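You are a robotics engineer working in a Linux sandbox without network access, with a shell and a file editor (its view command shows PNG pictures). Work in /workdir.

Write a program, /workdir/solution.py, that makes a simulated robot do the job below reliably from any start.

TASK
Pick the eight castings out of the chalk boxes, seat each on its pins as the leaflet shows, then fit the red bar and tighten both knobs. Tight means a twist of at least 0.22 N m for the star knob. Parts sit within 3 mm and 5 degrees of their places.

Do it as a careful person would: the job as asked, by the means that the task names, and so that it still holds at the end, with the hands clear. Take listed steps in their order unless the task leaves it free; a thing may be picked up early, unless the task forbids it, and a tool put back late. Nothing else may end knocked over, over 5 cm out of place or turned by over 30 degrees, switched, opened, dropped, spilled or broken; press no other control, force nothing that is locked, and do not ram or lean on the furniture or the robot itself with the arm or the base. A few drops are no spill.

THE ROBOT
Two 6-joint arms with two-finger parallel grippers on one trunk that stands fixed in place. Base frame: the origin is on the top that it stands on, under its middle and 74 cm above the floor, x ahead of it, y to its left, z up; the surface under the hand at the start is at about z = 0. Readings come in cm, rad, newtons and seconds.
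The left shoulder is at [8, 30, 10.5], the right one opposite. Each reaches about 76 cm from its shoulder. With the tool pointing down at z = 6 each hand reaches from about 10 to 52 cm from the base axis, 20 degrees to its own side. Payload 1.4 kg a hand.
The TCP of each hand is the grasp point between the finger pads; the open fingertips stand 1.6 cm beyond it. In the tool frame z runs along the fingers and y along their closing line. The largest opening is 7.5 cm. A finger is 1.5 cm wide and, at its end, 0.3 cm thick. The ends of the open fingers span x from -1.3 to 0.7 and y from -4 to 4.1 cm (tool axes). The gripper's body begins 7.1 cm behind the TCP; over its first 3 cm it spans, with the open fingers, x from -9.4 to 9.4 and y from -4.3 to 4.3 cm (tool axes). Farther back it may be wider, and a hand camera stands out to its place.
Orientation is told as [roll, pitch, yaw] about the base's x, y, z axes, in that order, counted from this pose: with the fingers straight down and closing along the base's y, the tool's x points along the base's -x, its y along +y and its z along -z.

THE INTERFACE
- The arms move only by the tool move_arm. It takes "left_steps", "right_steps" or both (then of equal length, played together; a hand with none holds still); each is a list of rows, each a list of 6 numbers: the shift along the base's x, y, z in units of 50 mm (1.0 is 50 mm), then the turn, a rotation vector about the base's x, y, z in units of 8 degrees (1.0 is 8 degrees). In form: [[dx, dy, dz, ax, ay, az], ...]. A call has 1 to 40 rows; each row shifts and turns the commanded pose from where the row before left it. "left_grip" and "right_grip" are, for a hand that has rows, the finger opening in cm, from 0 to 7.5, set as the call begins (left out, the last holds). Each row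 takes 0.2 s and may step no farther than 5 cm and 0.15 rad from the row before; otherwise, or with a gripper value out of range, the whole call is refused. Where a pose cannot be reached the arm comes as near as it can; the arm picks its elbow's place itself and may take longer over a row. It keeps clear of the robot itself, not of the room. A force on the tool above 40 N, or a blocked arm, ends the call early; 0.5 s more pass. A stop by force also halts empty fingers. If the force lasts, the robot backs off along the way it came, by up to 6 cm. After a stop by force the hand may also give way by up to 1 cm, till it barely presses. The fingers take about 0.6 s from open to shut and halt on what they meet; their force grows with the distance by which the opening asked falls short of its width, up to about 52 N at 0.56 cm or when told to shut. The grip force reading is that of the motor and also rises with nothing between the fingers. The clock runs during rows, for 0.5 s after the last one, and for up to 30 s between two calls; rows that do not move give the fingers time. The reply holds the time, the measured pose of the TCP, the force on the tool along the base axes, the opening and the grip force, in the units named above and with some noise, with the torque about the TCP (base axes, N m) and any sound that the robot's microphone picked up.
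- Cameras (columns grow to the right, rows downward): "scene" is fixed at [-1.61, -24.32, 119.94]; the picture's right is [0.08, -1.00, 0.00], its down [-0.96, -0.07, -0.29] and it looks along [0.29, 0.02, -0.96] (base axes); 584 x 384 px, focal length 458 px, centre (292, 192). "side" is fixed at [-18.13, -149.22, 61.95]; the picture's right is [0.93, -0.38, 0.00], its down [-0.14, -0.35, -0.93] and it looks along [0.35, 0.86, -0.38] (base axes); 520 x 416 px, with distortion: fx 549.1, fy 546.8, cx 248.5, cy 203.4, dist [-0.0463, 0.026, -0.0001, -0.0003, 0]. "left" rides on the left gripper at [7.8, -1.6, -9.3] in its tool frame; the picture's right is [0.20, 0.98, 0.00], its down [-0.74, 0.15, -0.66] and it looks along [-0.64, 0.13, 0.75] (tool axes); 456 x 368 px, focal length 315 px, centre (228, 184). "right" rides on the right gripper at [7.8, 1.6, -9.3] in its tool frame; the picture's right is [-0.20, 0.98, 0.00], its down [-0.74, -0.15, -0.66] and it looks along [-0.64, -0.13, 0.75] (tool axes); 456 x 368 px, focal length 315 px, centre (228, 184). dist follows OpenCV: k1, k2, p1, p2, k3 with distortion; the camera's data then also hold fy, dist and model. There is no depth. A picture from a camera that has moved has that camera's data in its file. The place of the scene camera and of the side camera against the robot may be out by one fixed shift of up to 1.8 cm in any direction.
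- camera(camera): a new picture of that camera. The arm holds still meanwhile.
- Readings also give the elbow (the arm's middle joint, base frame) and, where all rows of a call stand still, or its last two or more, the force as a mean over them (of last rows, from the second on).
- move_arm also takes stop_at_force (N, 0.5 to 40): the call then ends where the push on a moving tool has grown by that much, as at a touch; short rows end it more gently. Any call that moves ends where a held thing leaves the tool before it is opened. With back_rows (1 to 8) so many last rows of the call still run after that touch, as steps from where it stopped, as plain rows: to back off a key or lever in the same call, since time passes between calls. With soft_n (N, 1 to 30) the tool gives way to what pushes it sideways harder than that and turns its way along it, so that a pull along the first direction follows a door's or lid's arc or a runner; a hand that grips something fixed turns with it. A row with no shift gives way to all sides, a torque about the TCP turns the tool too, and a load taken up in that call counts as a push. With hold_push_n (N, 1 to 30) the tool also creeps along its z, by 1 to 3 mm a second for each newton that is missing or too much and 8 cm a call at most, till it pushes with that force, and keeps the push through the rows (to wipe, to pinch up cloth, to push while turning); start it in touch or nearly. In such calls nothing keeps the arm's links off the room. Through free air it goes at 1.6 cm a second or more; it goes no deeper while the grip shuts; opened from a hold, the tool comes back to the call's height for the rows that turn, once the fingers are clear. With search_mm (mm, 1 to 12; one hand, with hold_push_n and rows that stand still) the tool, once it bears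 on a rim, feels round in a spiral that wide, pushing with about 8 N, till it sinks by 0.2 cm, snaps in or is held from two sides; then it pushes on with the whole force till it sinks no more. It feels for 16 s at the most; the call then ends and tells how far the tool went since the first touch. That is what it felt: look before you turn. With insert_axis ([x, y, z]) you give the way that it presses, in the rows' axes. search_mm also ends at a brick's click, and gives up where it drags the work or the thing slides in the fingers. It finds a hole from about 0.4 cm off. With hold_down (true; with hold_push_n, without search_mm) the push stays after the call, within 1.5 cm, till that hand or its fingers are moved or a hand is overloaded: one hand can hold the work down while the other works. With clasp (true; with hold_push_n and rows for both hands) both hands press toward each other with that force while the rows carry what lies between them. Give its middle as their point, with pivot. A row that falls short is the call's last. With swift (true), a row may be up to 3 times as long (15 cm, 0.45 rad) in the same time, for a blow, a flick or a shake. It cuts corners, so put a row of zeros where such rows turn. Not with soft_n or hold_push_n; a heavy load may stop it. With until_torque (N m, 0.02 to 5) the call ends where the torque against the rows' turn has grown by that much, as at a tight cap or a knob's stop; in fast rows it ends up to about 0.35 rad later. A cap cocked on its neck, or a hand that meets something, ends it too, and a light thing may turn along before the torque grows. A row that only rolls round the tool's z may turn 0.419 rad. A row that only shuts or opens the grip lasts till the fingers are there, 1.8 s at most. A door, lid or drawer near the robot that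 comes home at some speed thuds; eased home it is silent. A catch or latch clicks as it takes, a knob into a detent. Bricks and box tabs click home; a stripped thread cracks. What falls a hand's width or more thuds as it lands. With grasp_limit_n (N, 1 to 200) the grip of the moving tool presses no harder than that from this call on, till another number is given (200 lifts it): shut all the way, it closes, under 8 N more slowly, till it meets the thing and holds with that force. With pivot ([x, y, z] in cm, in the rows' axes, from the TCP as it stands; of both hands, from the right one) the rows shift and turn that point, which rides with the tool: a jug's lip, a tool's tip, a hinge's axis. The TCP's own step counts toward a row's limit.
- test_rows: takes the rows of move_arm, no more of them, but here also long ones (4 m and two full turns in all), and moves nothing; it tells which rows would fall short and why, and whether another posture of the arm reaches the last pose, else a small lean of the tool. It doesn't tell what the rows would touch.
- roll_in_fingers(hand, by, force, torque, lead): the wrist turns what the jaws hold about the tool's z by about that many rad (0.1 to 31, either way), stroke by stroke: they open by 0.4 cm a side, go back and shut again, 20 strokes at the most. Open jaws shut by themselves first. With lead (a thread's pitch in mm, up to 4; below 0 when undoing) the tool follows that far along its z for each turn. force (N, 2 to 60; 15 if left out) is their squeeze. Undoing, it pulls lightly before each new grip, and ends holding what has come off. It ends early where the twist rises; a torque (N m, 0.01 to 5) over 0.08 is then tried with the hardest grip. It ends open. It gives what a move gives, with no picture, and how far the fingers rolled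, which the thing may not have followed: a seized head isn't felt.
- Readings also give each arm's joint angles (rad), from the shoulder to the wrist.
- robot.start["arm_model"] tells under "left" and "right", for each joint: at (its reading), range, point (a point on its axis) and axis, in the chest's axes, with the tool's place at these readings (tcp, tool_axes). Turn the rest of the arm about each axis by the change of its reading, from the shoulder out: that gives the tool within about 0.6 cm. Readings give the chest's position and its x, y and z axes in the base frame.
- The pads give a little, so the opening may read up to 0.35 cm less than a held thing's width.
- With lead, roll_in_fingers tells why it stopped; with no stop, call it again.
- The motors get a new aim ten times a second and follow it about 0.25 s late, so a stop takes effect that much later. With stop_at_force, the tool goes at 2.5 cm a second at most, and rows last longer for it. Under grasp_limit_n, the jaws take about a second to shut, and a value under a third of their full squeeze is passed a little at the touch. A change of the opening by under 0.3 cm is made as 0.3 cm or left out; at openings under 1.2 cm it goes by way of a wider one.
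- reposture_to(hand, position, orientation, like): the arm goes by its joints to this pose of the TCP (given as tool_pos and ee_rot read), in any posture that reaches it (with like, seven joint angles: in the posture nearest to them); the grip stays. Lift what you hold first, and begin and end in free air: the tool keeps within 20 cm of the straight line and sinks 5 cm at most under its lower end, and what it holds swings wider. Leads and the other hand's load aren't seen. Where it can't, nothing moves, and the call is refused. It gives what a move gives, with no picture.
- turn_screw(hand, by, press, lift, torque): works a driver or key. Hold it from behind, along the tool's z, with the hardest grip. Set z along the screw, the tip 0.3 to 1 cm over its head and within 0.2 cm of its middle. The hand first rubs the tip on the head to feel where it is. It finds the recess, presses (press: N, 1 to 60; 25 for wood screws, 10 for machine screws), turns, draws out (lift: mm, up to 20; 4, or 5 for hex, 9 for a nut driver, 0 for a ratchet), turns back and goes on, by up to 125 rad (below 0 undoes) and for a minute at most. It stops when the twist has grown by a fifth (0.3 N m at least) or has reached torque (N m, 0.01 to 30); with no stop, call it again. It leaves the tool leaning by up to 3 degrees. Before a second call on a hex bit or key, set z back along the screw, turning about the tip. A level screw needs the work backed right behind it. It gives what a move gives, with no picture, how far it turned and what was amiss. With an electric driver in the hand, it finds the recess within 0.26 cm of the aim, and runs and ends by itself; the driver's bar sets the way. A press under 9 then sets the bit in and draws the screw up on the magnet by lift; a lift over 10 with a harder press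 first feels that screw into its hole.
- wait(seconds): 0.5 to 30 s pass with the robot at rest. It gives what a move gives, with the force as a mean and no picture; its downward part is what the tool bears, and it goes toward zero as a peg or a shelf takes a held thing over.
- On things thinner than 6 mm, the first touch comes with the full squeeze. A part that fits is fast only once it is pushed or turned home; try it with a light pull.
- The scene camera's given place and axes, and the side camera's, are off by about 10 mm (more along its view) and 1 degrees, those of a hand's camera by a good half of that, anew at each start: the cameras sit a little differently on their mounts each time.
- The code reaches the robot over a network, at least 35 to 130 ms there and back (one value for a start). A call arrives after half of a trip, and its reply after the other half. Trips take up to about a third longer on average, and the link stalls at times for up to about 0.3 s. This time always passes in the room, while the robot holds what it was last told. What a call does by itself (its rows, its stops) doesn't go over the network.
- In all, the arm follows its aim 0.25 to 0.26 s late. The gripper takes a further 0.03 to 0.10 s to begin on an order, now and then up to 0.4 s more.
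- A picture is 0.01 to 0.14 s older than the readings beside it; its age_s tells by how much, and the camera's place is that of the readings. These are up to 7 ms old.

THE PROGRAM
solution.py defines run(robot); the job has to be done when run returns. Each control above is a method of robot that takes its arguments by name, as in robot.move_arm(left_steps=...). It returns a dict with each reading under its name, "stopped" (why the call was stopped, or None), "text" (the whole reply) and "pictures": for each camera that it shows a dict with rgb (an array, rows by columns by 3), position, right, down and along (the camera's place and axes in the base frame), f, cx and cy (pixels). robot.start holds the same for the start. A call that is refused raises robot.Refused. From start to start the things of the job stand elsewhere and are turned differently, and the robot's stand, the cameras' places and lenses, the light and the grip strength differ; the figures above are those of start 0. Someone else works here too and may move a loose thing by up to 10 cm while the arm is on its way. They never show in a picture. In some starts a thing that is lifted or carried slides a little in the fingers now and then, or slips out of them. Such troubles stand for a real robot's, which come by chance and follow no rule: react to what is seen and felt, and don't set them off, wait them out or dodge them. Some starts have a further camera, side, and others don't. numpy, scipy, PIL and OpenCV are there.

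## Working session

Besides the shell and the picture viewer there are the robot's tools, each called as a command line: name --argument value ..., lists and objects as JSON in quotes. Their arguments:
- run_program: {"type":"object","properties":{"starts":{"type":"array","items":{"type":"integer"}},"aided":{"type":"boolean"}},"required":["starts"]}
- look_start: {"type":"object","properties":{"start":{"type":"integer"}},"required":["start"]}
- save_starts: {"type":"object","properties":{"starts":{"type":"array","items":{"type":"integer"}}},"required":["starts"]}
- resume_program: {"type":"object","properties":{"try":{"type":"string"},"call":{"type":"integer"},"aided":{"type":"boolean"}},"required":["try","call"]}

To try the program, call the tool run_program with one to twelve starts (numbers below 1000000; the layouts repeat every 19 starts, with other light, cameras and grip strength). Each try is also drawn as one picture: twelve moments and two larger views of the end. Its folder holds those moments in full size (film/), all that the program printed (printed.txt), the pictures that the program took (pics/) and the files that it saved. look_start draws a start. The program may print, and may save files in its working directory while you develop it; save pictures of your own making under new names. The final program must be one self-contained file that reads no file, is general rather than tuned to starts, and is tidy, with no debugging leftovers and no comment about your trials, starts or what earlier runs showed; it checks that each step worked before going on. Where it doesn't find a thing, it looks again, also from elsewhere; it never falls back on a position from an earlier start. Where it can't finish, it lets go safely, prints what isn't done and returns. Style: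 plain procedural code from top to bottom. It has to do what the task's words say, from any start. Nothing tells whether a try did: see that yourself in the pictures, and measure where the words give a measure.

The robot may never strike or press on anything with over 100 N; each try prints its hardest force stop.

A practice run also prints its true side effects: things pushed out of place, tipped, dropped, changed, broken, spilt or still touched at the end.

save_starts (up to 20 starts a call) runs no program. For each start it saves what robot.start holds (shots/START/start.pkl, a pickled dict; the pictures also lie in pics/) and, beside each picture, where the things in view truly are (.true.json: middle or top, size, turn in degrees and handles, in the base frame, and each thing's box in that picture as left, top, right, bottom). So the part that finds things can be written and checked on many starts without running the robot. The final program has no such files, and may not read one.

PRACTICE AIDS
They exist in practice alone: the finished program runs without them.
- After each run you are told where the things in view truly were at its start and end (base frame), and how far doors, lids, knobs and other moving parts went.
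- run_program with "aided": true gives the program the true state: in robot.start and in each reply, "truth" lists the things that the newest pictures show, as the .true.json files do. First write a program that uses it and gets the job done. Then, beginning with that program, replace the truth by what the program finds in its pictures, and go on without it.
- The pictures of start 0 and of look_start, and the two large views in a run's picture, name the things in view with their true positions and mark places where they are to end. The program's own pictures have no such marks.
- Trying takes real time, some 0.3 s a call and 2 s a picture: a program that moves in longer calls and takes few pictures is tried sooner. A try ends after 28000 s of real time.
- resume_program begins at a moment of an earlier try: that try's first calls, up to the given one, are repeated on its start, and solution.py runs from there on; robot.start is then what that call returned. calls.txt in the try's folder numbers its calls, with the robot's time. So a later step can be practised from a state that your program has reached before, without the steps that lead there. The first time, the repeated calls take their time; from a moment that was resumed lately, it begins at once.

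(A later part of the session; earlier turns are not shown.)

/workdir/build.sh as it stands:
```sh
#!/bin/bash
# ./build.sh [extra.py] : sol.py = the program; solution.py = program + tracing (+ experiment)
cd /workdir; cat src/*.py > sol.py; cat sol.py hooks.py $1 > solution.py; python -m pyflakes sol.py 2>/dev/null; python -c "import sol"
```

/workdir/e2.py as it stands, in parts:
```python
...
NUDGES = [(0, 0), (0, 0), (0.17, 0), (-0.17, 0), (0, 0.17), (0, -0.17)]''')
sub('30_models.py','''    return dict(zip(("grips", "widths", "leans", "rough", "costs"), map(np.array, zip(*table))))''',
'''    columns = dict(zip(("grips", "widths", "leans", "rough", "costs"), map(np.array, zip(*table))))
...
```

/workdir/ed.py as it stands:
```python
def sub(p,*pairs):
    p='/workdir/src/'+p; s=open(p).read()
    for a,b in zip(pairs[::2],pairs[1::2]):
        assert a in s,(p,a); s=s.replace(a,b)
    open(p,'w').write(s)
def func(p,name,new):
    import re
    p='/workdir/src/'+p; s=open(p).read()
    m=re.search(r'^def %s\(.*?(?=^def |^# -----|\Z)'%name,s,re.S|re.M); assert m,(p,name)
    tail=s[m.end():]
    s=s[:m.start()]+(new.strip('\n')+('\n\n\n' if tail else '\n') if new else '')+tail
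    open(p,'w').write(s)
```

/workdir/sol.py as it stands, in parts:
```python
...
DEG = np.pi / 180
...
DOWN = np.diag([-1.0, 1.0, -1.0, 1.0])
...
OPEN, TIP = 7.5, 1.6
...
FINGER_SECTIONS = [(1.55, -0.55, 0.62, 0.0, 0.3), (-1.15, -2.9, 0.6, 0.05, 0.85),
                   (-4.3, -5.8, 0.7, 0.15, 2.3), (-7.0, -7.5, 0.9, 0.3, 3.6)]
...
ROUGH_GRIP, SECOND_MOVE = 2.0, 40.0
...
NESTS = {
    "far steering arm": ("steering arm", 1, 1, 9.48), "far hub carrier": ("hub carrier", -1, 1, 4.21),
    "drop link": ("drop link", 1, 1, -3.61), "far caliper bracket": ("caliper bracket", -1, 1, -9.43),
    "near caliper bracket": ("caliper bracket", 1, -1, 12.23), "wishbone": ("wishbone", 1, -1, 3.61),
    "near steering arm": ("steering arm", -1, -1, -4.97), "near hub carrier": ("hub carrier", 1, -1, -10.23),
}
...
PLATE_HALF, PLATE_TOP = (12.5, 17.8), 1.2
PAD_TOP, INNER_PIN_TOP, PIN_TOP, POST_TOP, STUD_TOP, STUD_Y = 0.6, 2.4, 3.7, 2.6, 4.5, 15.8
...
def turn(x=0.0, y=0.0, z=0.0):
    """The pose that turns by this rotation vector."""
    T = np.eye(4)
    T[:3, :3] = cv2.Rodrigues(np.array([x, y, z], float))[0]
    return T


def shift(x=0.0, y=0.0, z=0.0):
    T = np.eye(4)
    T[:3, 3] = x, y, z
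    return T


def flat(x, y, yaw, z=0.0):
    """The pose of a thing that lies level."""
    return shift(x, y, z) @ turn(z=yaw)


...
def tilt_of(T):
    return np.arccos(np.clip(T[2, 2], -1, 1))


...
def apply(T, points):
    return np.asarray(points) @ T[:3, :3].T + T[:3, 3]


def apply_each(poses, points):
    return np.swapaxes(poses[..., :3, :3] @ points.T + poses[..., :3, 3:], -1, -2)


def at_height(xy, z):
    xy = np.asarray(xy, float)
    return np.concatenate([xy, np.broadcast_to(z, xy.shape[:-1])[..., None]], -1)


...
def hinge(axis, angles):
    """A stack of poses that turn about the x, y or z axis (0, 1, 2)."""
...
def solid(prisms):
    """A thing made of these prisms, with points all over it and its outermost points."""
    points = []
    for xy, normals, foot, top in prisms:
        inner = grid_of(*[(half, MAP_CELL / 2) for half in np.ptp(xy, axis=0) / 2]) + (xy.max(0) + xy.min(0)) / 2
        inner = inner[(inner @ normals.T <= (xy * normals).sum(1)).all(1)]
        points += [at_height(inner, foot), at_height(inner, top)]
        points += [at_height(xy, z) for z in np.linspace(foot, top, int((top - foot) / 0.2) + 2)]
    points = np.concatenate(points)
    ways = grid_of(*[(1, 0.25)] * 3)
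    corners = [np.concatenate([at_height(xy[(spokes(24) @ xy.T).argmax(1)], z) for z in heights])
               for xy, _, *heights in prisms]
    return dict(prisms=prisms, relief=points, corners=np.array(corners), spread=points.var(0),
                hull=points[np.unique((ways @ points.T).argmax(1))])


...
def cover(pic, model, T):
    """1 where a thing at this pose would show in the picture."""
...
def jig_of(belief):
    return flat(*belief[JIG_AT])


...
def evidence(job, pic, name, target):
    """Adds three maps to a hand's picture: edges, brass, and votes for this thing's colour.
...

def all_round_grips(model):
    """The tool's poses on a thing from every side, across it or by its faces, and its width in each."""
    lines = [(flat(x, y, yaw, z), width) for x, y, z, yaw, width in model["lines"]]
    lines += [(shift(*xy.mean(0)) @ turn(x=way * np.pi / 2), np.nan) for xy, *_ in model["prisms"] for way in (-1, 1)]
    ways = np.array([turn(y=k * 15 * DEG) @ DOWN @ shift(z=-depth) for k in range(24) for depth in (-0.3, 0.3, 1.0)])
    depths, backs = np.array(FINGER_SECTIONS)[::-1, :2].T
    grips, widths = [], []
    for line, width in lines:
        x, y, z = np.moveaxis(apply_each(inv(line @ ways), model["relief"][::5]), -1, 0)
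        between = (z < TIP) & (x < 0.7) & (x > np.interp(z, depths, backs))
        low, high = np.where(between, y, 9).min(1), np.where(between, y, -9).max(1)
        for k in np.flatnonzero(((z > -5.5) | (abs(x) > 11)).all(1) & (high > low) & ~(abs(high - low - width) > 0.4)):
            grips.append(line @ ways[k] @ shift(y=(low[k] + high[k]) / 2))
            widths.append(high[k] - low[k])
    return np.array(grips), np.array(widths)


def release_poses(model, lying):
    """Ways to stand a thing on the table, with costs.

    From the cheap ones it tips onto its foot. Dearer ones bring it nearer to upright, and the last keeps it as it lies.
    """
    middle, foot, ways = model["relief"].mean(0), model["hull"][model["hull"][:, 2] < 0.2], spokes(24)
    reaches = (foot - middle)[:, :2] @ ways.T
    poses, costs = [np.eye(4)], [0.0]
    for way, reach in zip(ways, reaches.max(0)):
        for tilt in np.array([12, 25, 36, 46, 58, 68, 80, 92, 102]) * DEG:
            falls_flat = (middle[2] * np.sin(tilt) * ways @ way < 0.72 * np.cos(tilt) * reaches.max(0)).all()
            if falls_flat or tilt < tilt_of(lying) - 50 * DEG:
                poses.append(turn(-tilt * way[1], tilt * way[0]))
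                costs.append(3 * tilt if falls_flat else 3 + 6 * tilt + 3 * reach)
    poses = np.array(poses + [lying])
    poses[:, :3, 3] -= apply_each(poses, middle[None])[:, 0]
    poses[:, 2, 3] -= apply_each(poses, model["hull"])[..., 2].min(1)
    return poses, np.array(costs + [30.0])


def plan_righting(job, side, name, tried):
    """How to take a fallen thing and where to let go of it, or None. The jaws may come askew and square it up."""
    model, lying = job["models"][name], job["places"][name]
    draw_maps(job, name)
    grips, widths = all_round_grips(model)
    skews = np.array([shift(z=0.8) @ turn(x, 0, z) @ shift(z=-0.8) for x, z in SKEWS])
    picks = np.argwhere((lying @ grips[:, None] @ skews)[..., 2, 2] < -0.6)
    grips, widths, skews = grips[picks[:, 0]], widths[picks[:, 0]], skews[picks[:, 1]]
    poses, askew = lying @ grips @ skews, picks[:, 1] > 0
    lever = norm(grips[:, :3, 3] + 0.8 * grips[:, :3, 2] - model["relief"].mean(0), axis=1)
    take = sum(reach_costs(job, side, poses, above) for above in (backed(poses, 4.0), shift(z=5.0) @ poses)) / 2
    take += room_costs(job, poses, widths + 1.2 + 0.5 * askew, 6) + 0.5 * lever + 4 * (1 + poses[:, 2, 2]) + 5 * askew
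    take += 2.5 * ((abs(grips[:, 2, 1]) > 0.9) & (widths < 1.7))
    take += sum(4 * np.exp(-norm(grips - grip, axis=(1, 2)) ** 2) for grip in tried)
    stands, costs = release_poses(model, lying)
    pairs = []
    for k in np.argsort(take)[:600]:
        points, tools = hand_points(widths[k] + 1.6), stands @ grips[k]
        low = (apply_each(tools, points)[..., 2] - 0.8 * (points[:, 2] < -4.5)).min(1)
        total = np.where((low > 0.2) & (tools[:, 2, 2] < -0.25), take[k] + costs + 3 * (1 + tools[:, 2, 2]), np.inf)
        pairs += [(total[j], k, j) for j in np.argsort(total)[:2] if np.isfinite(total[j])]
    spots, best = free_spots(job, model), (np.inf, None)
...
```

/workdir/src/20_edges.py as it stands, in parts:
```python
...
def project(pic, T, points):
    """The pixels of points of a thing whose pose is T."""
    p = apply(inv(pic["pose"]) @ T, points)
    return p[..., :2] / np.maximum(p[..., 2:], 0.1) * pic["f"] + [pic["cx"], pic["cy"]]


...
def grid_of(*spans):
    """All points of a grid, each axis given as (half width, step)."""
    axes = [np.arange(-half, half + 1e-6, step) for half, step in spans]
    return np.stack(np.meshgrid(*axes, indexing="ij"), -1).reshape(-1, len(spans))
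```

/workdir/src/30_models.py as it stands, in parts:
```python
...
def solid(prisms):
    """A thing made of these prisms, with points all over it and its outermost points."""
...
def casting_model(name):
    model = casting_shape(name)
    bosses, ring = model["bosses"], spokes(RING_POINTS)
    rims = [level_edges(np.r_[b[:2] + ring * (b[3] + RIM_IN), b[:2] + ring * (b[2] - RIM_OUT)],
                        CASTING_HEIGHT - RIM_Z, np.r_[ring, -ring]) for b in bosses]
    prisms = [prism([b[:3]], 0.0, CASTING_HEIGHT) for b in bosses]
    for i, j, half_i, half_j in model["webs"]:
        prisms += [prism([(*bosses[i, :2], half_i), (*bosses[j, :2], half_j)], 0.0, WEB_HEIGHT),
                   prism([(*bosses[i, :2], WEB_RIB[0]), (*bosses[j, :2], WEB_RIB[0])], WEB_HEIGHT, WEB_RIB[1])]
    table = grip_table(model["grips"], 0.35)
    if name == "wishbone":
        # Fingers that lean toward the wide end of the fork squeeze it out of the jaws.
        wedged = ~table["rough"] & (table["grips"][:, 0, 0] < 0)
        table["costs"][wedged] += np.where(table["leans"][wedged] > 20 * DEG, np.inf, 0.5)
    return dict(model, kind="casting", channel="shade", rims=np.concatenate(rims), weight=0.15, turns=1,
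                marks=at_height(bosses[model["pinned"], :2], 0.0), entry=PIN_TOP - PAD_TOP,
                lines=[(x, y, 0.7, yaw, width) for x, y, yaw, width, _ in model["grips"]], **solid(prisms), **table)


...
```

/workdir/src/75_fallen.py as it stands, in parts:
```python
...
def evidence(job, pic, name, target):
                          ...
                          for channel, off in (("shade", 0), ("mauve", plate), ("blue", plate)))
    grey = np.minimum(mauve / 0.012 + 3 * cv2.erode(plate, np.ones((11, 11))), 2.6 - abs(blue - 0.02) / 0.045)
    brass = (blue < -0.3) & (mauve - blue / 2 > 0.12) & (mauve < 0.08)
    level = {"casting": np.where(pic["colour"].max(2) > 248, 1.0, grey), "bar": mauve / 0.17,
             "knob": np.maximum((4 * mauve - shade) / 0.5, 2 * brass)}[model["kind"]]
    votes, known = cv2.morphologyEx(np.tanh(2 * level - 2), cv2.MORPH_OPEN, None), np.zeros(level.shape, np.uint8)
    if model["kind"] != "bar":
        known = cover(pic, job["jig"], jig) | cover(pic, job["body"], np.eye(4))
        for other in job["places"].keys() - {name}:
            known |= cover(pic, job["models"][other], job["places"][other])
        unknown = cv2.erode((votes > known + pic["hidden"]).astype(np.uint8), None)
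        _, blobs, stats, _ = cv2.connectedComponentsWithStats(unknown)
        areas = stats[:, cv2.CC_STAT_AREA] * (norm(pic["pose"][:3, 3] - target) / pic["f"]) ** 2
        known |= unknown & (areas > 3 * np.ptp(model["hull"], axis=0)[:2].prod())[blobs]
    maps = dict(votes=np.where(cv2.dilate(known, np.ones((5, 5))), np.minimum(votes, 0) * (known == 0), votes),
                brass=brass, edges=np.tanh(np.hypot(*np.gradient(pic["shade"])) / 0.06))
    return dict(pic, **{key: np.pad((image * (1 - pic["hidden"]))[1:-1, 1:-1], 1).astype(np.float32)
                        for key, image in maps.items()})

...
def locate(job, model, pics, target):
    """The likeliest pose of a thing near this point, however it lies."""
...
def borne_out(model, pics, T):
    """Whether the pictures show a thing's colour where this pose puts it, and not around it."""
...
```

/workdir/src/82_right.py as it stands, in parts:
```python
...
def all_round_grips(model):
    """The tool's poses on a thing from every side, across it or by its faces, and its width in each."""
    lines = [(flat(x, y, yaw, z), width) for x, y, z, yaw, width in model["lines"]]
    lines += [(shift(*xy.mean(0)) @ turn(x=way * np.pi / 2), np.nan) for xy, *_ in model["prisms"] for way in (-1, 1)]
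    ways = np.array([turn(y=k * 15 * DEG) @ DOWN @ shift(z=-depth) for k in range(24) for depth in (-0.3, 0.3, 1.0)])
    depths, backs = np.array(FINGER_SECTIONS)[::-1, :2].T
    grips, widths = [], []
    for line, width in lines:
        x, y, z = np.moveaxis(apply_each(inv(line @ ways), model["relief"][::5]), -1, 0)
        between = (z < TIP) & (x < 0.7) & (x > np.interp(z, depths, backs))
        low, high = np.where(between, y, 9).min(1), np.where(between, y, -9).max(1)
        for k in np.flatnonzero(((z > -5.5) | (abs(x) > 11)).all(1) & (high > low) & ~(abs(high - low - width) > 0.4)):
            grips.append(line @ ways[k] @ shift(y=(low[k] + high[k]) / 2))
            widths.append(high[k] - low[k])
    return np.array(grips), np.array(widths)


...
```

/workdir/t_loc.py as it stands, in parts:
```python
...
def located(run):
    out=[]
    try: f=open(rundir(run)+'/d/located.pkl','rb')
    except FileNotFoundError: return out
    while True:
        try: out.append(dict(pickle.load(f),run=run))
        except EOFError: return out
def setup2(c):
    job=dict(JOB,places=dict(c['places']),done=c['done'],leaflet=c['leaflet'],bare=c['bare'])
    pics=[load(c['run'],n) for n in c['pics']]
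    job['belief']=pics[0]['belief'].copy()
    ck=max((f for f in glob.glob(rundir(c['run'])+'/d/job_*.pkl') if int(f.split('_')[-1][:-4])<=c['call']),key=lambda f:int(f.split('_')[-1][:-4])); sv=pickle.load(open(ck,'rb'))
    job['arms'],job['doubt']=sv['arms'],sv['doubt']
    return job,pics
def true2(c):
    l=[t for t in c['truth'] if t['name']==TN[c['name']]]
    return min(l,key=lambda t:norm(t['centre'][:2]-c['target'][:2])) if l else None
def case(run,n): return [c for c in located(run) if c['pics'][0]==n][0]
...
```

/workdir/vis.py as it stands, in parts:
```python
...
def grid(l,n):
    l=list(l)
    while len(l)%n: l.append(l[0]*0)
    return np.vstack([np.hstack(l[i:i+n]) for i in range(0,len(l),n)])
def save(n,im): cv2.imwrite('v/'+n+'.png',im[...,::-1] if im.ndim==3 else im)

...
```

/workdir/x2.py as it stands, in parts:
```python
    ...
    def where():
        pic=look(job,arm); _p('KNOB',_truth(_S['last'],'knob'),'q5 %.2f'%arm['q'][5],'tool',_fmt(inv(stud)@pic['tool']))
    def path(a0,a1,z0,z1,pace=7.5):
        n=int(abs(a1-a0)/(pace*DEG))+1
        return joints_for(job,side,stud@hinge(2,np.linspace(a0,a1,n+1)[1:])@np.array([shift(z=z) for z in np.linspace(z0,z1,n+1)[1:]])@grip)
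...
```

```bash
cd /workdir && cp -r src src_021 && python - <<'E'
from ed import *
sub('82_right.py','''    ways = np.array([turn(y=k * 15 * DEG) @ DOWN @ shift(z=-depth) for k in range(24) for depth in (-0.3, 0.3, 1.0)])
''','''    ways = np.array([turn(y=k * 15 * DEG) @ DOWN @ shift(z=-short)
                     for k in range(24) for short in (-0.3, 0.3, 1.0, 1.6)])
''')
E
./build.sh; timeout 550 python t_onjig.py 60 | cut -c1-160
python - <<'E'
import sys; sys.path.insert(0,'/workdir')
from ed import *
sub('30_models.py','''    return dict(model, kind="casting", channel="shade", rims=np.concatenate(rims), weight=0.15, turns=1,
                marks=at_height(bosses[model["pinned"], :2], 0.0), entry=PIN_TOP - PAD_TOP,
                lines=[(x, y, 0.7, yaw, width) for x, y, yaw, width, _ in model["grips"]], **solid(prisms), **table)
''','''    lines = [(x, y, 0.7, yaw, width) for x, y, yaw, width, cost in model["grips"] if cost < ROUGH_GRIP]
    lines += [(x, y, 0.7, k * 15 * DEG, 2 * radius) for x, y, radius, _ in bosses for k in range(24)]
    return dict(model, kind="casting", channel="shade", rims=np.concatenate(rims), weight=0.15, turns=1, lines=lines,
                marks=at_height(bosses[model["pinned"], :2], 0.0), entry=PIN_TOP - PAD_TOP, **solid(prisms), **table)
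''')
E
./build.sh; timeout 400 python t_onjig.py 60 v | cut -c1-160
```

```text
20_113 far steering arm left at [1.54 0.22 1.5 ] close [-0.47  0.88  0.  ] w 1.7 cost 2.5 stand 0
20_114 far hub carrier right at [0.28 0.66 1.47] close [0.71 0.71 0.  ] w 4.2 cost 4.4 stand 0
20_122 drop link right at [0.2 0.  1.5] close [0. 1. 0.] w 1.7 cost 1.9 stand 0
no plan 0 of 60 1.7 s each
20_113 far steering arm left at [1.54 0.22 1.5 ] close [-0.47  0.88  0.  ] w 1.7 cost 2.5 stand 0
20_114 far hub carrier right at [ 4.01 -1.67  1.5 ] close [0.87 0.5  0.  ] w 2.1 cost 4.3 stand 0
20_122 drop link right at [0.2 0.  1.5] close [0. 1. 0.] w 1.7 cost 1.9 stand 0
0 tilt near hub carrier [ -5.26 -13.59   1.61] 44 right at [ 0.52 -0.89  1.39] close [-0.26 -0.97  0.  ] w 4.2 cost 2.9 stand 0
1 over far hub carrier [0.8  0.48 1.85] 180 right at [-4.83  0.8   0.13] close [-0. -1.  0.] w 2.2 cost 11.6 stand 68
2 tilt far steering arm [10.85  7.69  1.05] 40 left at [-0.72 -0.72  1.47] close [ 0.24 -0.97  0.  ] w 2.6 cost 3.6 stand 0
3 tilt drop link [ 5.9  -6.58  3.01] 40 right at [0.2 0.  1.5] close [0. 1. 0.] w 1.7 cost 3.0 stand 0
4 tilt far caliper bracket [  6.2  -14.44   0.21] 8 right at [-0.8  -0.68  1.5 ] close [0. 1. 0.] w 4.5 cost 2.1 stand 0
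5 flat near hub carrier [ -4.64 -17.33  -0.15] 0 right at [ 0.05 -0.72  1.5 ] close [ 0.71 -0.71  0.  ] w 4.3 cost 1.7 stand 0
6 over near hub carrier [ -6.79 -15.16   1.85] 180 right at [-4.32 -0.81  0.51] close [-0.26  0.97  0.  ] w 2.2 cost 27.5 stand 102
7 over far caliper bracket [  4.13 -12.52   1.95] 180 right at [-3.92  1.55  0.13] close [0.87 0.5  0.  ] w 2.6 cost 23.1 stand 68
8 over near caliper bracket [-11.91   7.59   1.85] 180 right at [ 4.98 -1.39  0.13] close [0.71 0.71 0.  ] w 2.3 cost 13.2 stand 67
9 over drop link [ 4.91 -9.51  1.85] 180 right at [-4.55 -0.15  0.13] close [ 0.26 -0.97  0.  ] w 2.2 cost 14.9 stand 68
10 flat left knob [-0.96 14.98  4.25] 0 right at [ 0.  -0.   1.6] close [ 0.26 -0.97  0.  ] w 3.7 cost 1.4 stand 0
11 flat near hub carrier [-12.36  -5.9   -0.15] 0 right at [-4.36 -0.55  1.47] close [0.5  0.87 0.  ] w 2.5 cost 3.9 stand 0
12 flat near hub carrier [-10.6  -17.39  -0.15] 0 right at [ 0.14 -0.78  1.5 ] close [-0.26 -0.97  0.  ] w 4.2 cost 1.7 stand 0
13 flat near caliper bracket [-8.34 15.1  -0.15] 0 right at [-0.8   0.68  1.5 ] close [-0. -1.  0.] w 4.5 cost 1.8 stand 0
14 tilt wishbone [-7.93  8.65  2.75] 40 right at [2.54 2.07 1.47] close [ 0.87 -0.5   0.  ] w 2.4 cost 4.5 stand 0
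15 over far hub carrier [ 3.84 -0.49  1.85] 180 right at [-4.83  0.8   0.13] close [-0. -1.  0.] w 2.2 cost 20.5 stand 68
16 tilt near caliper bracket [-6.79  8.08  0.27] 7 right at [-0.8   0.68  1.5 ] close [-0. -1.  0.] w 4.5 cost 2.0 stand 0
17 flat left knob [ 6.38 11.42  1.67] 0 left at [-0.02  0.05  2.29] close [0.87 0.5  0.  ] w 3.4 cost 2.2 stand 0
18 over far caliper bracket [  5.89 -12.57   1.95] 180 right at [-3.92  1.55  0.13] close [0.87 0.5  0.  ] w 2.6 cost 11.5 stand 68
19 tilt drop link [-1.33 -4.17  2.19] 40 right at [0.2 0.  1.5] close [0. 1. 0.] w 1.7 cost 2.8 stand 0
20 flat wishbone [-4.5   3.46 -0.15] 0 right at [2.44 1.89 1.5 ] close [ 0.87 -0.5   0.  ] w 2.4 cost 3.8 stand 0
21 flat left knob [-0.07 11.66  4.75] 0 right at [ 0.  -0.   1.6] close [ 0.71 -0.71  0.  ] w 3.7 cost 2.0 stand 0
22 tilt wishbone [-6.92  8.24  1.25] 40 left at [ 2.65 -2.5   1.1 ] close [0.97 0.26 0.  ] w 2.3 cost 6.3 stand 25
23 flat near steering arm [-2.64 -1.4  -0.15] 0 right at [ 1.54 -0.22  1.5 ] close [-0.47 -0.88  0.  ] w 1.7 cost 2.4 stand 0
24 tilt far caliper bracket [ 8.39 -0.83  3.28] 41 right at [-0.59 -0.68  1.47] close [-0. -1.  0.] w 4.5 cost 3.6 stand 0
25 tilt far steering arm [9.87 9.77 2.11] 41 right at [4.18 1.92 0.84] close [ 0.97 -0.26  0.  ] w 2.8 cost 5.7 stand 11
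26 tilt far steering arm [6.71 9.74 1.92] 40 right at [-0.36 -0.64  1.47] close [-0.5   0.87  0.  ] w 2.5 cost 3.7 stand 0
27 flat left knob [-4.88 11.5   1.85] 0 right at [0.  0.  1.6] close [0.71 0.71 0.  ] w 3.7 cost 1.7 stand 0
28 tilt near hub carrier [ -6.39 -14.43   0.42] 16 right at [ 0.14 -0.78  1.5 ] close [-0.26 -0.97  0.  ] w 4.2 cost 1.8 stand 0
29 flat far hub carrier [ 4.68 -2.45 -0.15] 0 right at [0.13 0.78 1.5 ] close [0. 1. 0.] w 4.1 cost 2.3 stand 0
30 flat far hub carrier [ 1.64 -0.3  -0.15] 0 right at [0.06 0.73 1.5 ] close [-0.71 -0.71  0.  ] w 4.4 cost 2.3 stand 0
31 flat left knob [-4.17 14.72  1.46] 0 right at [ 0.  -0.   1.6] close [-0.97  0.26  0.  ] w 3.7 cost 1.3 stand 0
32 tilt far caliper bracket [ 7.35 -8.04  2.43] 41 right at [-3.8   0.82  1.5 ] close [0. 1. 0.] w 2.5 cost 4.6 stand 0
33 tilt drop link [10.15  3.41  2.32] 43 left at [-4.39 -0.1   1.39] close [-0.26  0.97  0.  ] w 2.2 cost 5.8 stand 0
34 over drop link [  5.74 -15.32   1.85] 180 right at [-4.36 -0.44  0.13] close [ 0.71 -0.71  0.  ] w 2.3 cost 14.8 stand 68
35 over near caliper bracket [-4.73 16.96  1.85] 180 left at [-3.94 -1.    0.56] close [ 0.26 -0.97  0.  ] w 2.2 cost 10.0 stand 68
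36 tilt near caliper bracket [-10.88  13.92   2.15] 46 left at [-1.01  0.54  1.47] close [-0. -1.  0.] w 4.8 cost 3.7 stand 0
37 over near hub carrier [-12.32 -15.94   1.85] 180 right at [-4.47 -0.85 -0.07] close [-0.26  0.97  0.  ] w 2.2 cost 27.7 stand 102
38 flat wishbone [-2.62  1.01 -0.15] 0 right at [2.44 1.89 1.5 ] close [ 0.87 -0.5   0.  ] w 2.4 cost 3.6 stand 0
39 over far caliper bracket [  8.11 -15.18   1.85] 180 right at [-3.94  0.83  0.56] close [-0. -1.  0.] w 2.5 cost 10.3 stand 68
40 flat far steering arm [ 6.07 16.39 -0.15] 0 right at [-0.47 -0.76  1.5 ] close [0. 1. 0.] w 2.4 cost 2.1 stand 0
41 flat wishbone [-2.66 -0.87 -0.15] 0 right at [-0.4   0.05  1.5 ] close [-0. -1.  0.] w 3.7 cost 2.1 stand 0
42 over near hub carrier [ -2.68 -17.7    1.85] 180 right at [4.53 2.   0.13] close [-0.71  0.71  0.  ] w 1.8 cost 12.9 stand 68
43 tilt near caliper bracket [-2.97 15.01  1.87] 40 right at [-0.8   0.68  1.5 ] close [-0. -1.  0.] w 4.5 cost 3.2 stand 0
44 over left knob [-3.01 14.34  5.9 ] 180 left at [-0.28  0.49  1.53] close [-0.87 -0.5   0.  ] w 3.4 cost 19.0 stand 92
45 over near hub carrier [ -9.47 -15.82   1.85] 180 right at [-4.36 -1.05 -0.07] close [-0.5   0.87  0.  ] w 2.5 cost 28.0 stand 102
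46 flat drop link [12.44  2.25 -0.15] 0 right at [ 3.91 -0.09  1.5 ] close [0.71 0.71 0.  ] w 3.3 cost 3.7 stand 0
47 over far hub carrier [12.42  9.8   1.85] 180 left at [ 4.53 -2.    0.13] close [0.71 0.71 0.  ] w 1.8 cost 11.6 stand 67
48 tilt far steering arm [-0.84 11.08  2.48] 43 left at [-0.82 -0.63  1.39] close [0.26 0.97 0.  ] w 2.6 cost 3.5 stand 0
49 flat wishbone [-12.41  -6.35  -0.15] 0 right at [2.44 1.89 1.5 ] close [ 0.87 -0.5   0.  ] w 2.4 cost 10.1 stand 0
50 over near hub carrier [-11.19  -8.1    1.85] 180 left at [4.39 2.1  0.13] close [-0.87  0.5   0.  ] w 1.9 cost 19.7 stand 68
51 tilt near steering arm [-6.51 -3.69  1.19] 22 right at [-0.26  0.69  1.47] close [0. 1. 0.] w 2.5 cost 2.8 stand 0
52 flat far hub carrier [ 1.61 -0.07 -0.15] 0 right at [-4.18  0.65  1.5 ] close [-0.5   0.87  0.  ] w 2.5 cost 3.5 stand 0
53 flat drop link [ 12.08 -11.71  -0.15] 0 right at [0.2 0.  1.5] close [0. 1. 0.] w 1.7 cost 2.0 stand 0
54 flat wishbone [-3.55  1.   -0.15] 0 right at [ 2.5  -1.86  1.5 ] close [0.87 0.5  0.  ] w 2.2 cost 3.8 stand 0
55 flat drop link [  6.6  -11.68  -0.15] 0 right at [4.  0.  1.5] close [0. 1. 0.] w 3.0 cost 3.2 stand 0
56 tilt far caliper bracket [  3.16 -13.98   1.91] 46 right at [-3.42  0.92  0.35] close [0.5  0.87 0.  ] w 2.5 cost 4.6 stand 11
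57 flat near caliper bracket [-4.05 16.89 -0.15] 0 left at [-3.8  -0.97  1.5 ] close [-0.26  0.97  0.  ] w 2.2 cost 3.6 stand 0
58 tilt far steering arm [ 3.13 12.43  1.21] 31 right at [-4.01 -0.69  1.47] close [0.5  0.87 0.  ] w 2.4 cost 3.7 stand 0
59 tilt far steering arm [11.52  9.27  0.76] 43 right at [-4.27 -0.29  1.1 ] close [0.71 0.71 0.  ] w 2.4 cost 7.5 stand 11
no plan 0 of 60 2.0 s each
```

```bash
cd /workdir && python - <<'E'
from ed import *
sub('30_models.py','''for x, y, yaw, width, cost in model["grips"] if cost < ROUGH_GRIP]''','''for x, y, yaw, width, _ in model["grips"]]''')
func('82_right.py','all_round_grips','''def all_round_grips(model):
    """The tool's poses on a thing from every side, across it or by its faces, with their widths and costs.

    Grips with the fingertips alone, far from the thing's middle, or by its thin edge are dear.
    """
    lines = [(flat(x, y, yaw, z), width) for x, y, z, yaw, width in model["lines"]]
    lines += [(shift(*xy.mean(0)) @ turn(x=way * np.pi / 2), np.nan) for xy, *_ in model["prisms"] for way in (-1, 1)]
    angles, shorts = np.reshape(np.meshgrid(np.arange(24) * 15 * DEG, [-0.3, 0.3, 1.0, TIP]), (2, -1))
    ways = hinge(1, angles) @ DOWN @ np.array([shift(z=-short) for short in shorts])
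    depths, backs = np.array(FINGER_SECTIONS)[::-1, :2].T
    grips = []
    for line, width in lines:
        x, y, z = np.moveaxis(apply_each(inv(line @ ways), model["relief"][::5]), -1, 0)
        between = (z < TIP) & (x < 0.7) & (x > np.interp(z, depths, backs))
        low, high = np.where(between, y, 9).min(1), np.where(between, y, -9).max(1)
        misfit = np.nan_to_num(abs(high - low - width))
        for k in np.flatnonzero(((z > -5.5) | (abs(x) > 11)).all(1) & (high > low) & (misfit < 0.4)):
            pose = line @ ways[k] @ shift(y=(low[k] + high[k]) / 2)
            lever = norm(apply(pose, (0, 0, 0.8)) - model["middle"])
            thin = np.isnan(width) and high[k] - low[k] < 1.7
            grips.append((pose, high[k] - low[k], 1.5 * (shorts[k] == TIP) + 0.5 * lever + 2.5 * thin + 3 * misfit[k]))
    return map(np.array, zip(*grips))
''')
sub('82_right.py','''    grips, widths = all_round_grips(model)
''','''    grips, widths, take = all_round_grips(model)
''','''    grips, widths, skews = grips[picks[:, 0]], widths[picks[:, 0]], skews[picks[:, 1]]
''','''    grips, widths, take, skews = grips[picks[:, 0]], widths[picks[:, 0]], take[picks[:, 0]], skews[picks[:, 1]]
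''','''    lever = norm(grips[:, :3, 3] + 0.8 * grips[:, :3, 2] - model["relief"].mean(0), axis=1)
    take = sum(''','''    take += sum(''',''' + 0.5 * lever + 4 * (1 + poses[:, 2, 2]) + 5 * askew
    take += 2.5 * ((abs(grips[:, 2, 1]) > 0.9) & (widths < 1.7))
''',''' + 4 * (1 + poses[:, 2, 2]) + 5 * askew
''','''middle, foot, ways = model["relief"].mean(0), model''','''middle, foot, ways = model["middle"], model''')
sub('30_models.py','''corners=np.array(corners), spread=points.var(0),''','''corners=np.array(corners), middle=points.mean(0), spread=points.var(0),''')
E
./build.sh; awk 'length>120' sol.py; timeout 400 python t_onjig.py 40 v | cut -c1-160
```

```text
20_113 far steering arm left at [1.54 0.22 1.5 ] close [-0.47  0.88  0.  ] w 1.7 cost 4.1 stand 0
20_114 far hub carrier right at [ 4.13 -1.6   0.2 ] close [0.26 0.97 0.  ] w 1.8 cost 5.1 stand 11
20_122 drop link right at [0.2 0.  1.5] close [0. 1. 0.] w 1.7 cost 3.4 stand 0
0 tilt near hub carrier [ -5.26 -13.59   1.61] 44 right at [ 0.23 -0.81  0.87] close [-0.09 -1.    0.  ] w 4.2 cost 3.3 stand 11
1 over far hub carrier [0.8  0.48 1.85] 180 right at [-4.83  0.8   0.13] close [-0. -1.  0.] w 2.2 cost 13.1 stand 68
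2 tilt far steering arm [10.85  7.69  1.05] 40 left at [-3.93 -1.02  0.22] close [ 0.5  -0.87  0.  ] w 2.4 cost 5.5 stand 11
3 tilt drop link [ 5.9  -6.58  3.01] 40 right at [0.2 0.  0.9] close [0. 1. 0.] w 1.7 cost 3.7 stand 11
4 tilt far caliper bracket [  6.2  -14.44   0.21] 8 right at [-0.8  -0.61  1.5 ] close [-0.17  0.98  0.  ] w 4.6 cost 3.6 stand 0
5 flat near hub carrier [ -4.64 -17.33  -0.15] 0 right at [ 0.14 -0.8   1.5 ] close [ 0.57 -0.82  0.  ] w 4.2 cost 3.3 stand 0
6 over near hub carrier [ -6.79 -15.16   1.85] 180 right at [-4.32 -0.81  0.51] close [-0.26  0.97  0.  ] w 2.2 cost 27.5 stand 102
7 over far caliper bracket [  4.13 -12.52   1.95] 180 right at [-3.92  1.55  0.13] close [0.87 0.5  0.  ] w 2.6 cost 25.7 stand 68
8 over near caliper bracket [-11.91   7.59   1.85] 180 right at [ 4.98 -1.39  0.13] close [0.71 0.71 0.  ] w 2.3 cost 14.9 stand 67
9 over drop link [ 4.91 -9.51  1.85] 180 right at [-4.55 -0.15  0.13] close [ 0.26 -0.97  0.  ] w 2.2 cost 16.4 stand 68
10 flat left knob [-0.96 14.98  4.25] 0 right at [ 0.  -0.   1.6] close [ 0.26 -0.97  0.  ] w 3.7 cost 1.6 stand 0
11 flat near hub carrier [-12.36  -5.9   -0.15] 0 right at [4.17 1.46 0.9 ] close [ 0.26 -0.97  0.  ] w 2.1 cost 5.9 stand 12
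12 flat near hub carrier [-10.6  -17.39  -0.15] 0 right at [ 0.13 -0.8   1.5 ] close [-0.09 -1.    0.  ] w 4.2 cost 3.3 stand 0
13 flat near caliper bracket [-8.34 15.1  -0.15] 0 right at [-0.8   0.68  1.5 ] close [-0. -1.  0.] w 4.5 cost 3.4 stand 0
14 tilt wishbone [-7.93  8.65  2.75] 40 left at [-5.25  0.01  0.89] close [0.26 0.97 0.  ] w 2.2 cost 5.2 stand 11
15 over far hub carrier [ 3.84 -0.49  1.85] 180 right at [-4.83  0.8   0.13] close [-0. -1.  0.] w 2.2 cost 22.1 stand 68
16 tilt near caliper bracket [-6.79  8.08  0.27] 7 right at [-0.8   0.68  1.5 ] close [-0. -1.  0.] w 4.5 cost 3.5 stand 0
17 flat left knob [ 6.38 11.42  1.67] 0 left at [-0.04  0.04  2.29] close [0.71 0.71 0.  ] w 3.7 cost 2.4 stand 0
18 over far caliper bracket [  5.89 -12.57   1.95] 180 right at [-4.2   1.37  0.13] close [-0.71 -0.71  0.  ] w 2.2 cost 13.1 stand 68
19 tilt drop link [-1.33 -4.17  2.19] 40 right at [0.2 0.  0.9] close [0. 1. 0.] w 1.7 cost 3.3 stand 11
20 flat wishbone [-4.5   3.46 -0.15] 0 right at [2.6 1.8 1.5] close [-0.5   0.87  0.  ] w 2.0 cost 5.3 stand 0
21 flat left knob [-0.07 11.66  4.75] 0 right at [ 0.  -0.   1.6] close [ 0.71 -0.71  0.  ] w 3.7 cost 2.2 stand 0
22 tilt wishbone [-6.92  8.24  1.25] 40 left at [ 2.95 -2.4   1.1 ] close [0.87 0.5  0.  ] w 2.0 cost 8.3 stand 25
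23 flat near steering arm [-2.64 -1.4  -0.15] 0 right at [ 1.54 -0.22  1.5 ] close [-0.47 -0.88  0.  ] w 1.7 cost 3.9 stand 0
24 tilt far caliper bracket [ 8.39 -0.83  3.28] 41 right at [-0.71 -0.59  0.87] close [ 0.17 -0.98  0.  ] w 4.6 cost 4.1 stand 11
25 tilt far steering arm [9.87 9.77 2.11] 41 right at [4.18 1.92 0.84] close [ 0.97 -0.26  0.  ] w 2.8 cost 6.8 stand 11
26 tilt far steering arm [6.71 9.74 1.92] 40 right at [-0.52 -0.67  0.89] close [-0.5   0.87  0.  ] w 2.6 cost 5.1 stand 11
27 flat left knob [-4.88 11.5   1.85] 0 right at [0.  0.  1.6] close [0.97 0.26 0.  ] w 3.7 cost 1.9 stand 0
28 tilt near hub carrier [ -6.39 -14.43   0.42] 16 right at [ 0.14 -0.78  1.5 ] close [-0.26 -0.97  0.  ] w 4.2 cost 3.4 stand 0
29 flat far hub carrier [ 4.68 -2.45 -0.15] 0 right at [0.13 0.8  1.5 ] close [0.09 1.   0.  ] w 4.2 cost 3.9 stand 0
30 flat far hub carrier [ 1.64 -0.3  -0.15] 0 right at [0.14 0.8  1.5 ] close [0.71 0.71 0.  ] w 4.2 cost 3.9 stand 0
31 flat left knob [-4.17 14.72  1.46] 0 right at [ 0.  -0.   1.6] close [-0.97  0.26  0.  ] w 3.7 cost 1.5 stand 0
32 tilt far caliper bracket [ 7.35 -8.04  2.43] 41 right at [ 4.35  0.82 -0.36] close [-0.5   0.87  0.  ] w 2.2 cost 5.2 stand 11
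33 tilt drop link [10.15  3.41  2.32] 43 left at [-4.1  -0.03  0.87] close [-0.26  0.97  0.  ] w 2.2 cost 6.0 stand 11
34 over drop link [  5.74 -15.32   1.85] 180 right at [-4.36 -0.44  0.13] close [ 0.71 -0.71  0.  ] w 2.3 cost 16.6 stand 68
35 over near caliper bracket [-4.73 16.96  1.85] 180 left at [-3.94 -1.    0.56] close [ 0.26 -0.97  0.  ] w 2.2 cost 10.0 stand 68
36 tilt near caliper bracket [-10.88  13.92   2.15] 46 left at [-0.84  0.58  0.89] close [ 0.17 -0.98  0.  ] w 4.7 cost 4.3 stand 11
37 over near hub carrier [-12.32 -15.94   1.85] 180 right at [-4.32 -0.81  0.51] close [-0.26  0.97  0.  ] w 2.2 cost 28.4 stand 102
38 flat wishbone [-2.62  1.01 -0.15] 0 right at [2.6 0.  1.5] close [-0. -1.  0.] w 5.6 cost 5.0 stand 0
39 over far caliper bracket [  8.11 -15.18   1.85] 180 right at [-3.94  1.    0.56] close [-0.26 -0.97  0.  ] w 2.2 cost 10.5 stand 68
no plan 0 of 40 2.1 s each
```

```bash
cd /workdir && python t_loc.py 20_117:259 20_117:263 && echo ok
```

```text
ok
```

View /workdir/v/a.png

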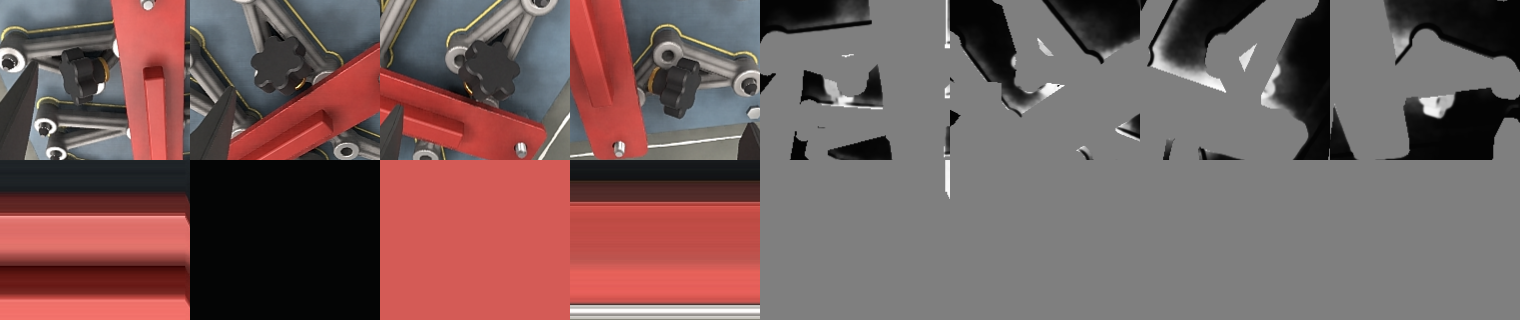

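```bash
cd /workdir && sed -n 1,40p src/20_edges.py | grep -n -A28 "def prepared" ; cat > t_kraw.py <<'E'
from t_loc import *
ims=[]
for a in sys.argv[1:]:
    run,n=a.split(':'); c=case(run,int(n)); job,pics=setup2(c); tr=true2(c)
    rows=[[],[],[]]
    for p in pics:
        p=evidence(job,p,c['name'],c['target']); jig=jig_of(job['belief'])
        plate=cover(p,dict(corners=at_height(grid_of((1,2),(1,2))*PLATE_HALF,0.)[None]),jig)
        shade,mauve,blue=(cv2.blur(p[ch],(3,3))-np.median(np.r_[0,p[ch][p['hidden']+off==0]]) for ch,off in (('shade',0),('mauve',plate),('blue',plate)))
        u=tuple(map(float,project(p,np.eye(4),np.array(tr['centre']))))
        lv=(4*mauve-shade)/.5
        print(a,'knob shade %.2f mauve %.3f blue %.3f'%tuple(np.median(cv2.getRectSubPix(x.astype(np.float32),(9,9),u)) for x in (shade,mauve,blue)))
        for r,im in zip(rows,(p['rgb'],np.dstack([((np.tanh(2*lv-2)+1)*127).astype(np.uint8)]*3),np.dstack([(np.clip(128+shade*100,0,255)).astype(np.uint8)]*3))):
            r.append(cv2.resize(cv2.getRectSubPix(im,(220,170),u),None,fx=1.5,fy=1.5))
    ims+=sum(rows,[])
save('a',grid(ims,4))
E
python t_kraw.py 20_117:259; for r in runs/0{13,14,16,17,20}_start1??; do grep -aE "DROPPED.*knob jig" -A30 $r/log.txt | grep -aE "pics [0-9]" | head -1 | sed "s|^|$r |" | sed 's/  */ /g'| cut -c1-170; done
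```

```text
5:def prepared(picture):
6-    """Adds the given camera pose and the channels that the finders work on."""
7-    rgb = picture["rgb"].astype(np.float32)
8-    axes = Rotation.from_matrix(np.c_[picture["right"], picture["down"], picture["along"]])
9-    given = shift(*picture["position"])
10-    given[:3, :3] = axes.as_matrix()
11-    red, green, blue, shade = (cv2.GaussianBlur(np.log(channel + 30), (0, 0), 0.7)
12-                               for channel in (*cv2.split(rgb), rgb.mean(2)))
13-    return dict(picture, given=given, pose=given, colour=rgb, shade=shade, red=red - green, blue=blue - red,
14-                mauve=(red + blue) / 2 - green, hidden=np.zeros_like(shade))
15-
16-
17-def project(pic, T, points):
18-    """The pixels of points of a thing whose pose is T."""
19-    p = apply(inv(pic["pose"]) @ T, points)
20-    return p[..., :2] / np.maximum(p[..., 2:], 0.1) * pic["f"] + [pic["cx"], pic["cy"]]
21-
22-
23-def on_plane(pic, camera, pixels, z):
24-    """Where the rays of these pixels meet the plane at height z, and how far off that is."""
25-    rays = at_height((pixels - [pic["cx"], pic["cy"]]) / pic["f"], 1.0) @ camera[:3, :3].T
26-    depth = (z - camera[2, 3]) / np.minimum(rays[..., 2], -1e-3)
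27-    return camera[:2, 3] + rays[..., :2] * depth[..., None], depth
28-
29-
30-def sample(image, pixels):
31-    if not pixels.size:
32-        return np.zeros(pixels.shape[:-1], np.float32)
33-    uv = (pixels.reshape(-1, pixels.shape[-2], 2) - 0.5).astype(np.float32)
20_117:259 knob shade -0.93 mauve 0.052 blue 0.006
20_117:259 knob shade -0.52 mauve 0.040 blue 0.049
20_117:259 knob shade -0.77 mauve 0.058 blue 0.007
20_117:259 knob shade -0.82 mauve 0.052 blue 0.025
runs/020_start112 558 1236.8 pics 135 found True [23.49 7.79 1.26] 179 TRUE [27.0, 45.8, 6.0] y-175 t0 [24.1, 8.2, 1.4] y117 t180
runs/020_start117 953 2090.4 pics 259 found False [27.06 21.43 4.73] 57 TRUE [27.5, 20.9, 4.7] y64 t60 [47.1, -7.4, 1.4] y49 t0
runs/020_start119 520 1101.8 pics 148 found True [30.24 43.89 1.17] 56 TRUE [29.9, 43.9, 1.5] y-17 t57 [38.0, -19.4, 1.4] y-25 t0
runs/020_start120 619 1359.9 pics 145 found True [ 18.4 -26.12 2.57] 53 TRUE [27.0, 5.8, 6.0] y86 t0 [19.2, -26.5, 2.7] y-89 t57grep: runs/016_start1??/log.txt: No such file or directory
grep: runs/017_start1??/log.txt: No such file or directory
```

View /workdir/v/a.png

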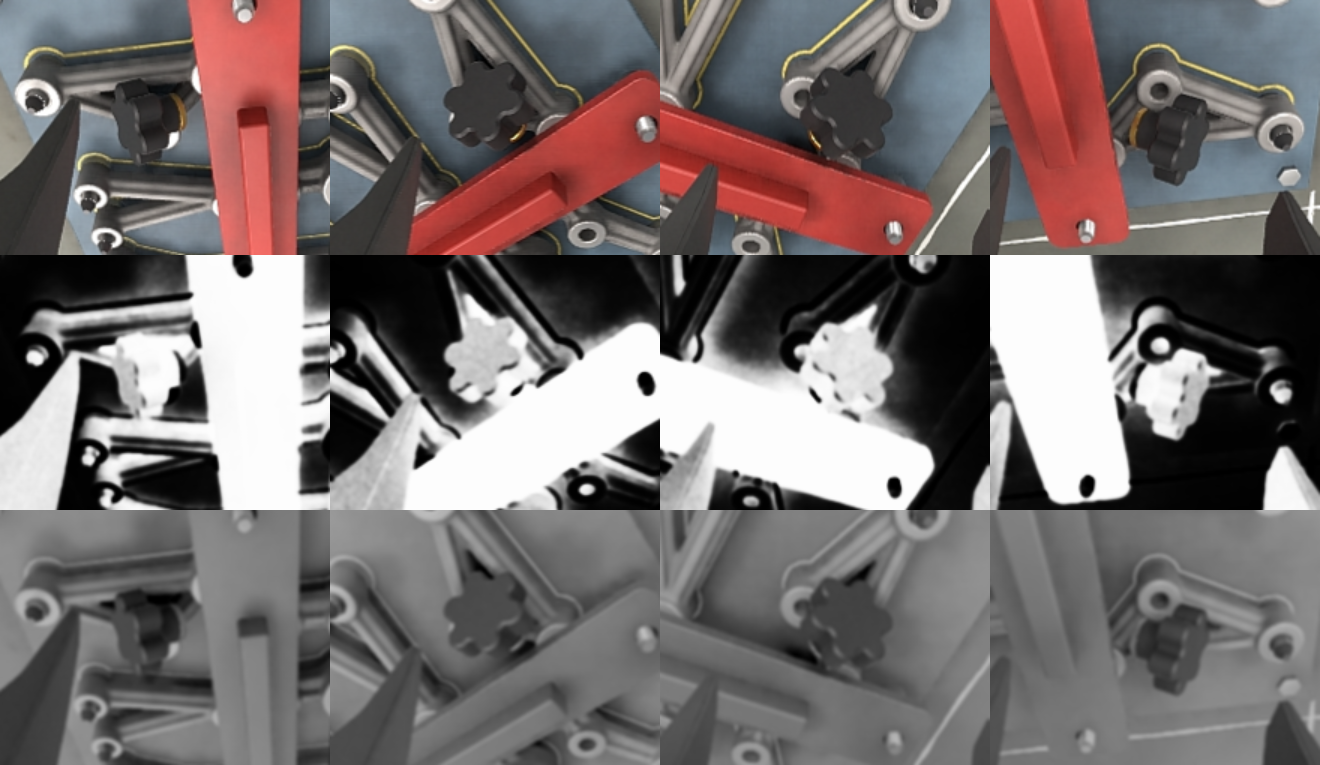

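```bash
cd /workdir && cat > t_kall.py <<'E'
from t_loc import *
import sys
runs=[d.split('/')[-1].replace('_start','_').lstrip('0') for d in sorted(glob.glob('runs/0[12]*_start*')) if os.path.exists(d+'/d/located.pkl')]
part=int(sys.argv[1]); k=0
for run in runs:
    for c in located(run):
        if 'knob' not in c['name'] or not c.get('truth') or not true2(c): continue
        tr=true2(c); 
        if norm(apply(inv(jig_of(c['belief'])),c['target'])[:2]/(np.array(PLATE_HALF)+10),np.inf)>1: continue
        k+=1
        if k%2!=part: continue
        job,pics=setup2(c); m=job['models'][c['name']]
        pics=[evidence(job,p,c['name'],c['target']) for p in pics]; T=locate(job,m,pics,c['target'])
        mid=apply(T,(0,0,1.35)); print(run,c['pics'][0],borne_out(m,pics,T),'miss %.1f'%norm(mid-tr['centre']),'tilt',int(tilt_of(T)/DEG),int(tr['tilt']),'target off %.0f'%norm((c['target']-tr['centre'])[:2]),flush=True)
E
(timeout 280 python t_kall.py 0 > /tmp/k0 & timeout 280 python t_kall.py 1 > /tmp/k1; wait); sort /tmp/k0 /tmp/k1 > /tmp/kold
python - <<'E'
from ed import *
sub('75_fallen.py','''        for other in job["places"].keys() - {name}:
            known |= cover(pic, job["models"][other], job["places"][other])
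''','''        # The shadows on a casting are narrow, so a broad dark patch there is a knob on top of it.
        broad = cv2.morphologyEx(votes, cv2.MORPH_OPEN, cv2.getStructuringElement(cv2.MORPH_ELLIPSE, (17, 17))) > 0
        for other in job["places"].keys() - {name}:
            on_top = broad & (model["kind"] == "knob" and other in NESTS)
            known |= cover(pic, job["models"][other], job["places"][other]) > on_top
''')
E
./build.sh; (timeout 280 python t_kall.py 0 > /tmp/k0 & timeout 280 python t_kall.py 1 > /tmp/k1; wait); sort /tmp/k0 /tmp/k1 > /tmp/knew; paste /tmp/kold /tmp/knew | cut -c1-150
```

```text
13_101 225 True miss 0.9 tilt 55 59 target off 6	13_101 225 True miss 0.9 tilt 55 59 target off 6
13_101 232 True miss 0.9 tilt 4 0 target off 1	13_101 232 True miss 0.9 tilt 4 0 target off 1
13_103 179 True miss 0.7 tilt 3 0 target off 1	13_103 179 True miss 0.7 tilt 3 0 target off 1
14_105 174 True miss 0.7 tilt 2 0 target off 1	14_105 174 True miss 0.7 tilt 2 0 target off 1
15_211 104 True miss 0.4 tilt 0 0 target off 0	15_211 104 True miss 0.4 tilt 0 0 target off 0
15_211 97 True miss 0.4 tilt 56 59 target off 1	15_211 97 True miss 0.4 tilt 56 59 target off 1
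15_224 117 True miss 1.3 tilt 179 180 target off 1	15_224 117 True miss 1.3 tilt 179 180 target off 1
15_224 123 True miss 0.9 tilt 91 90 target off 1	15_224 123 True miss 0.9 tilt 91 90 target off 1
20_112 135 True miss 0.7 tilt 179 180 target off 7	20_112 135 True miss 0.7 tilt 179 180 target off 7
20_112 139 True miss 0.7 tilt 179 180 target off 1	20_112 139 True miss 0.7 tilt 178 180 target off 1
20_117 259 False miss 0.7 tilt 58 60 target off 2	20_117 259 False miss 0.7 tilt 58 60 target off 2
20_117 263 False miss 9.1 tilt 52 60 target off 20	20_117 263 False miss 9.1 tilt 51 60 target off 20
20_117 267 False miss 6.3 tilt 63 60 target off 20	20_117 267 False miss 5.4 tilt 106 60 target off 20
20_117 271 False miss 22.4 tilt 48 60 target off 18	20_117 271 False miss 22.4 tilt 48 60 target off 18
20_117 275 False miss 2.9 tilt 120 60 target off 16	20_117 275 False miss 2.0 tilt 58 60 target off 16
20_117 279 True miss 3.9 tilt 117 60 target off 16	20_117 279 False miss 4.0 tilt 111 60 target off 16
20_117 283 True miss 0.7 tilt 2 0 target off 16	20_117 283 True miss 0.7 tilt 0 0 target off 16
20_119 148 True miss 0.5 tilt 57 57 target off 6	20_119 148 True miss 0.5 tilt 56 57 target off 6
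20_119 152 True miss 0.5 tilt 56 57 target off 1	20_119 152 True miss 0.5 tilt 55 57 target off 1
20_119 172 True miss 0.3 tilt 178 180 target off 10	20_119 172 True miss 0.3 tilt 179 180 target off 10
20_119 176 True miss 0.4 tilt 178 180 target off 0	20_119 176 True miss 0.4 tilt 178 180 target off 0
20_119 188 True miss 0.6 tilt 0 0 target off 0	20_119 188 True miss 0.6 tilt 0 0 target off 0
20_120 145 True miss 0.9 tilt 53 57 target off 4	20_120 145 True miss 0.9 tilt 53 57 target off 4
```

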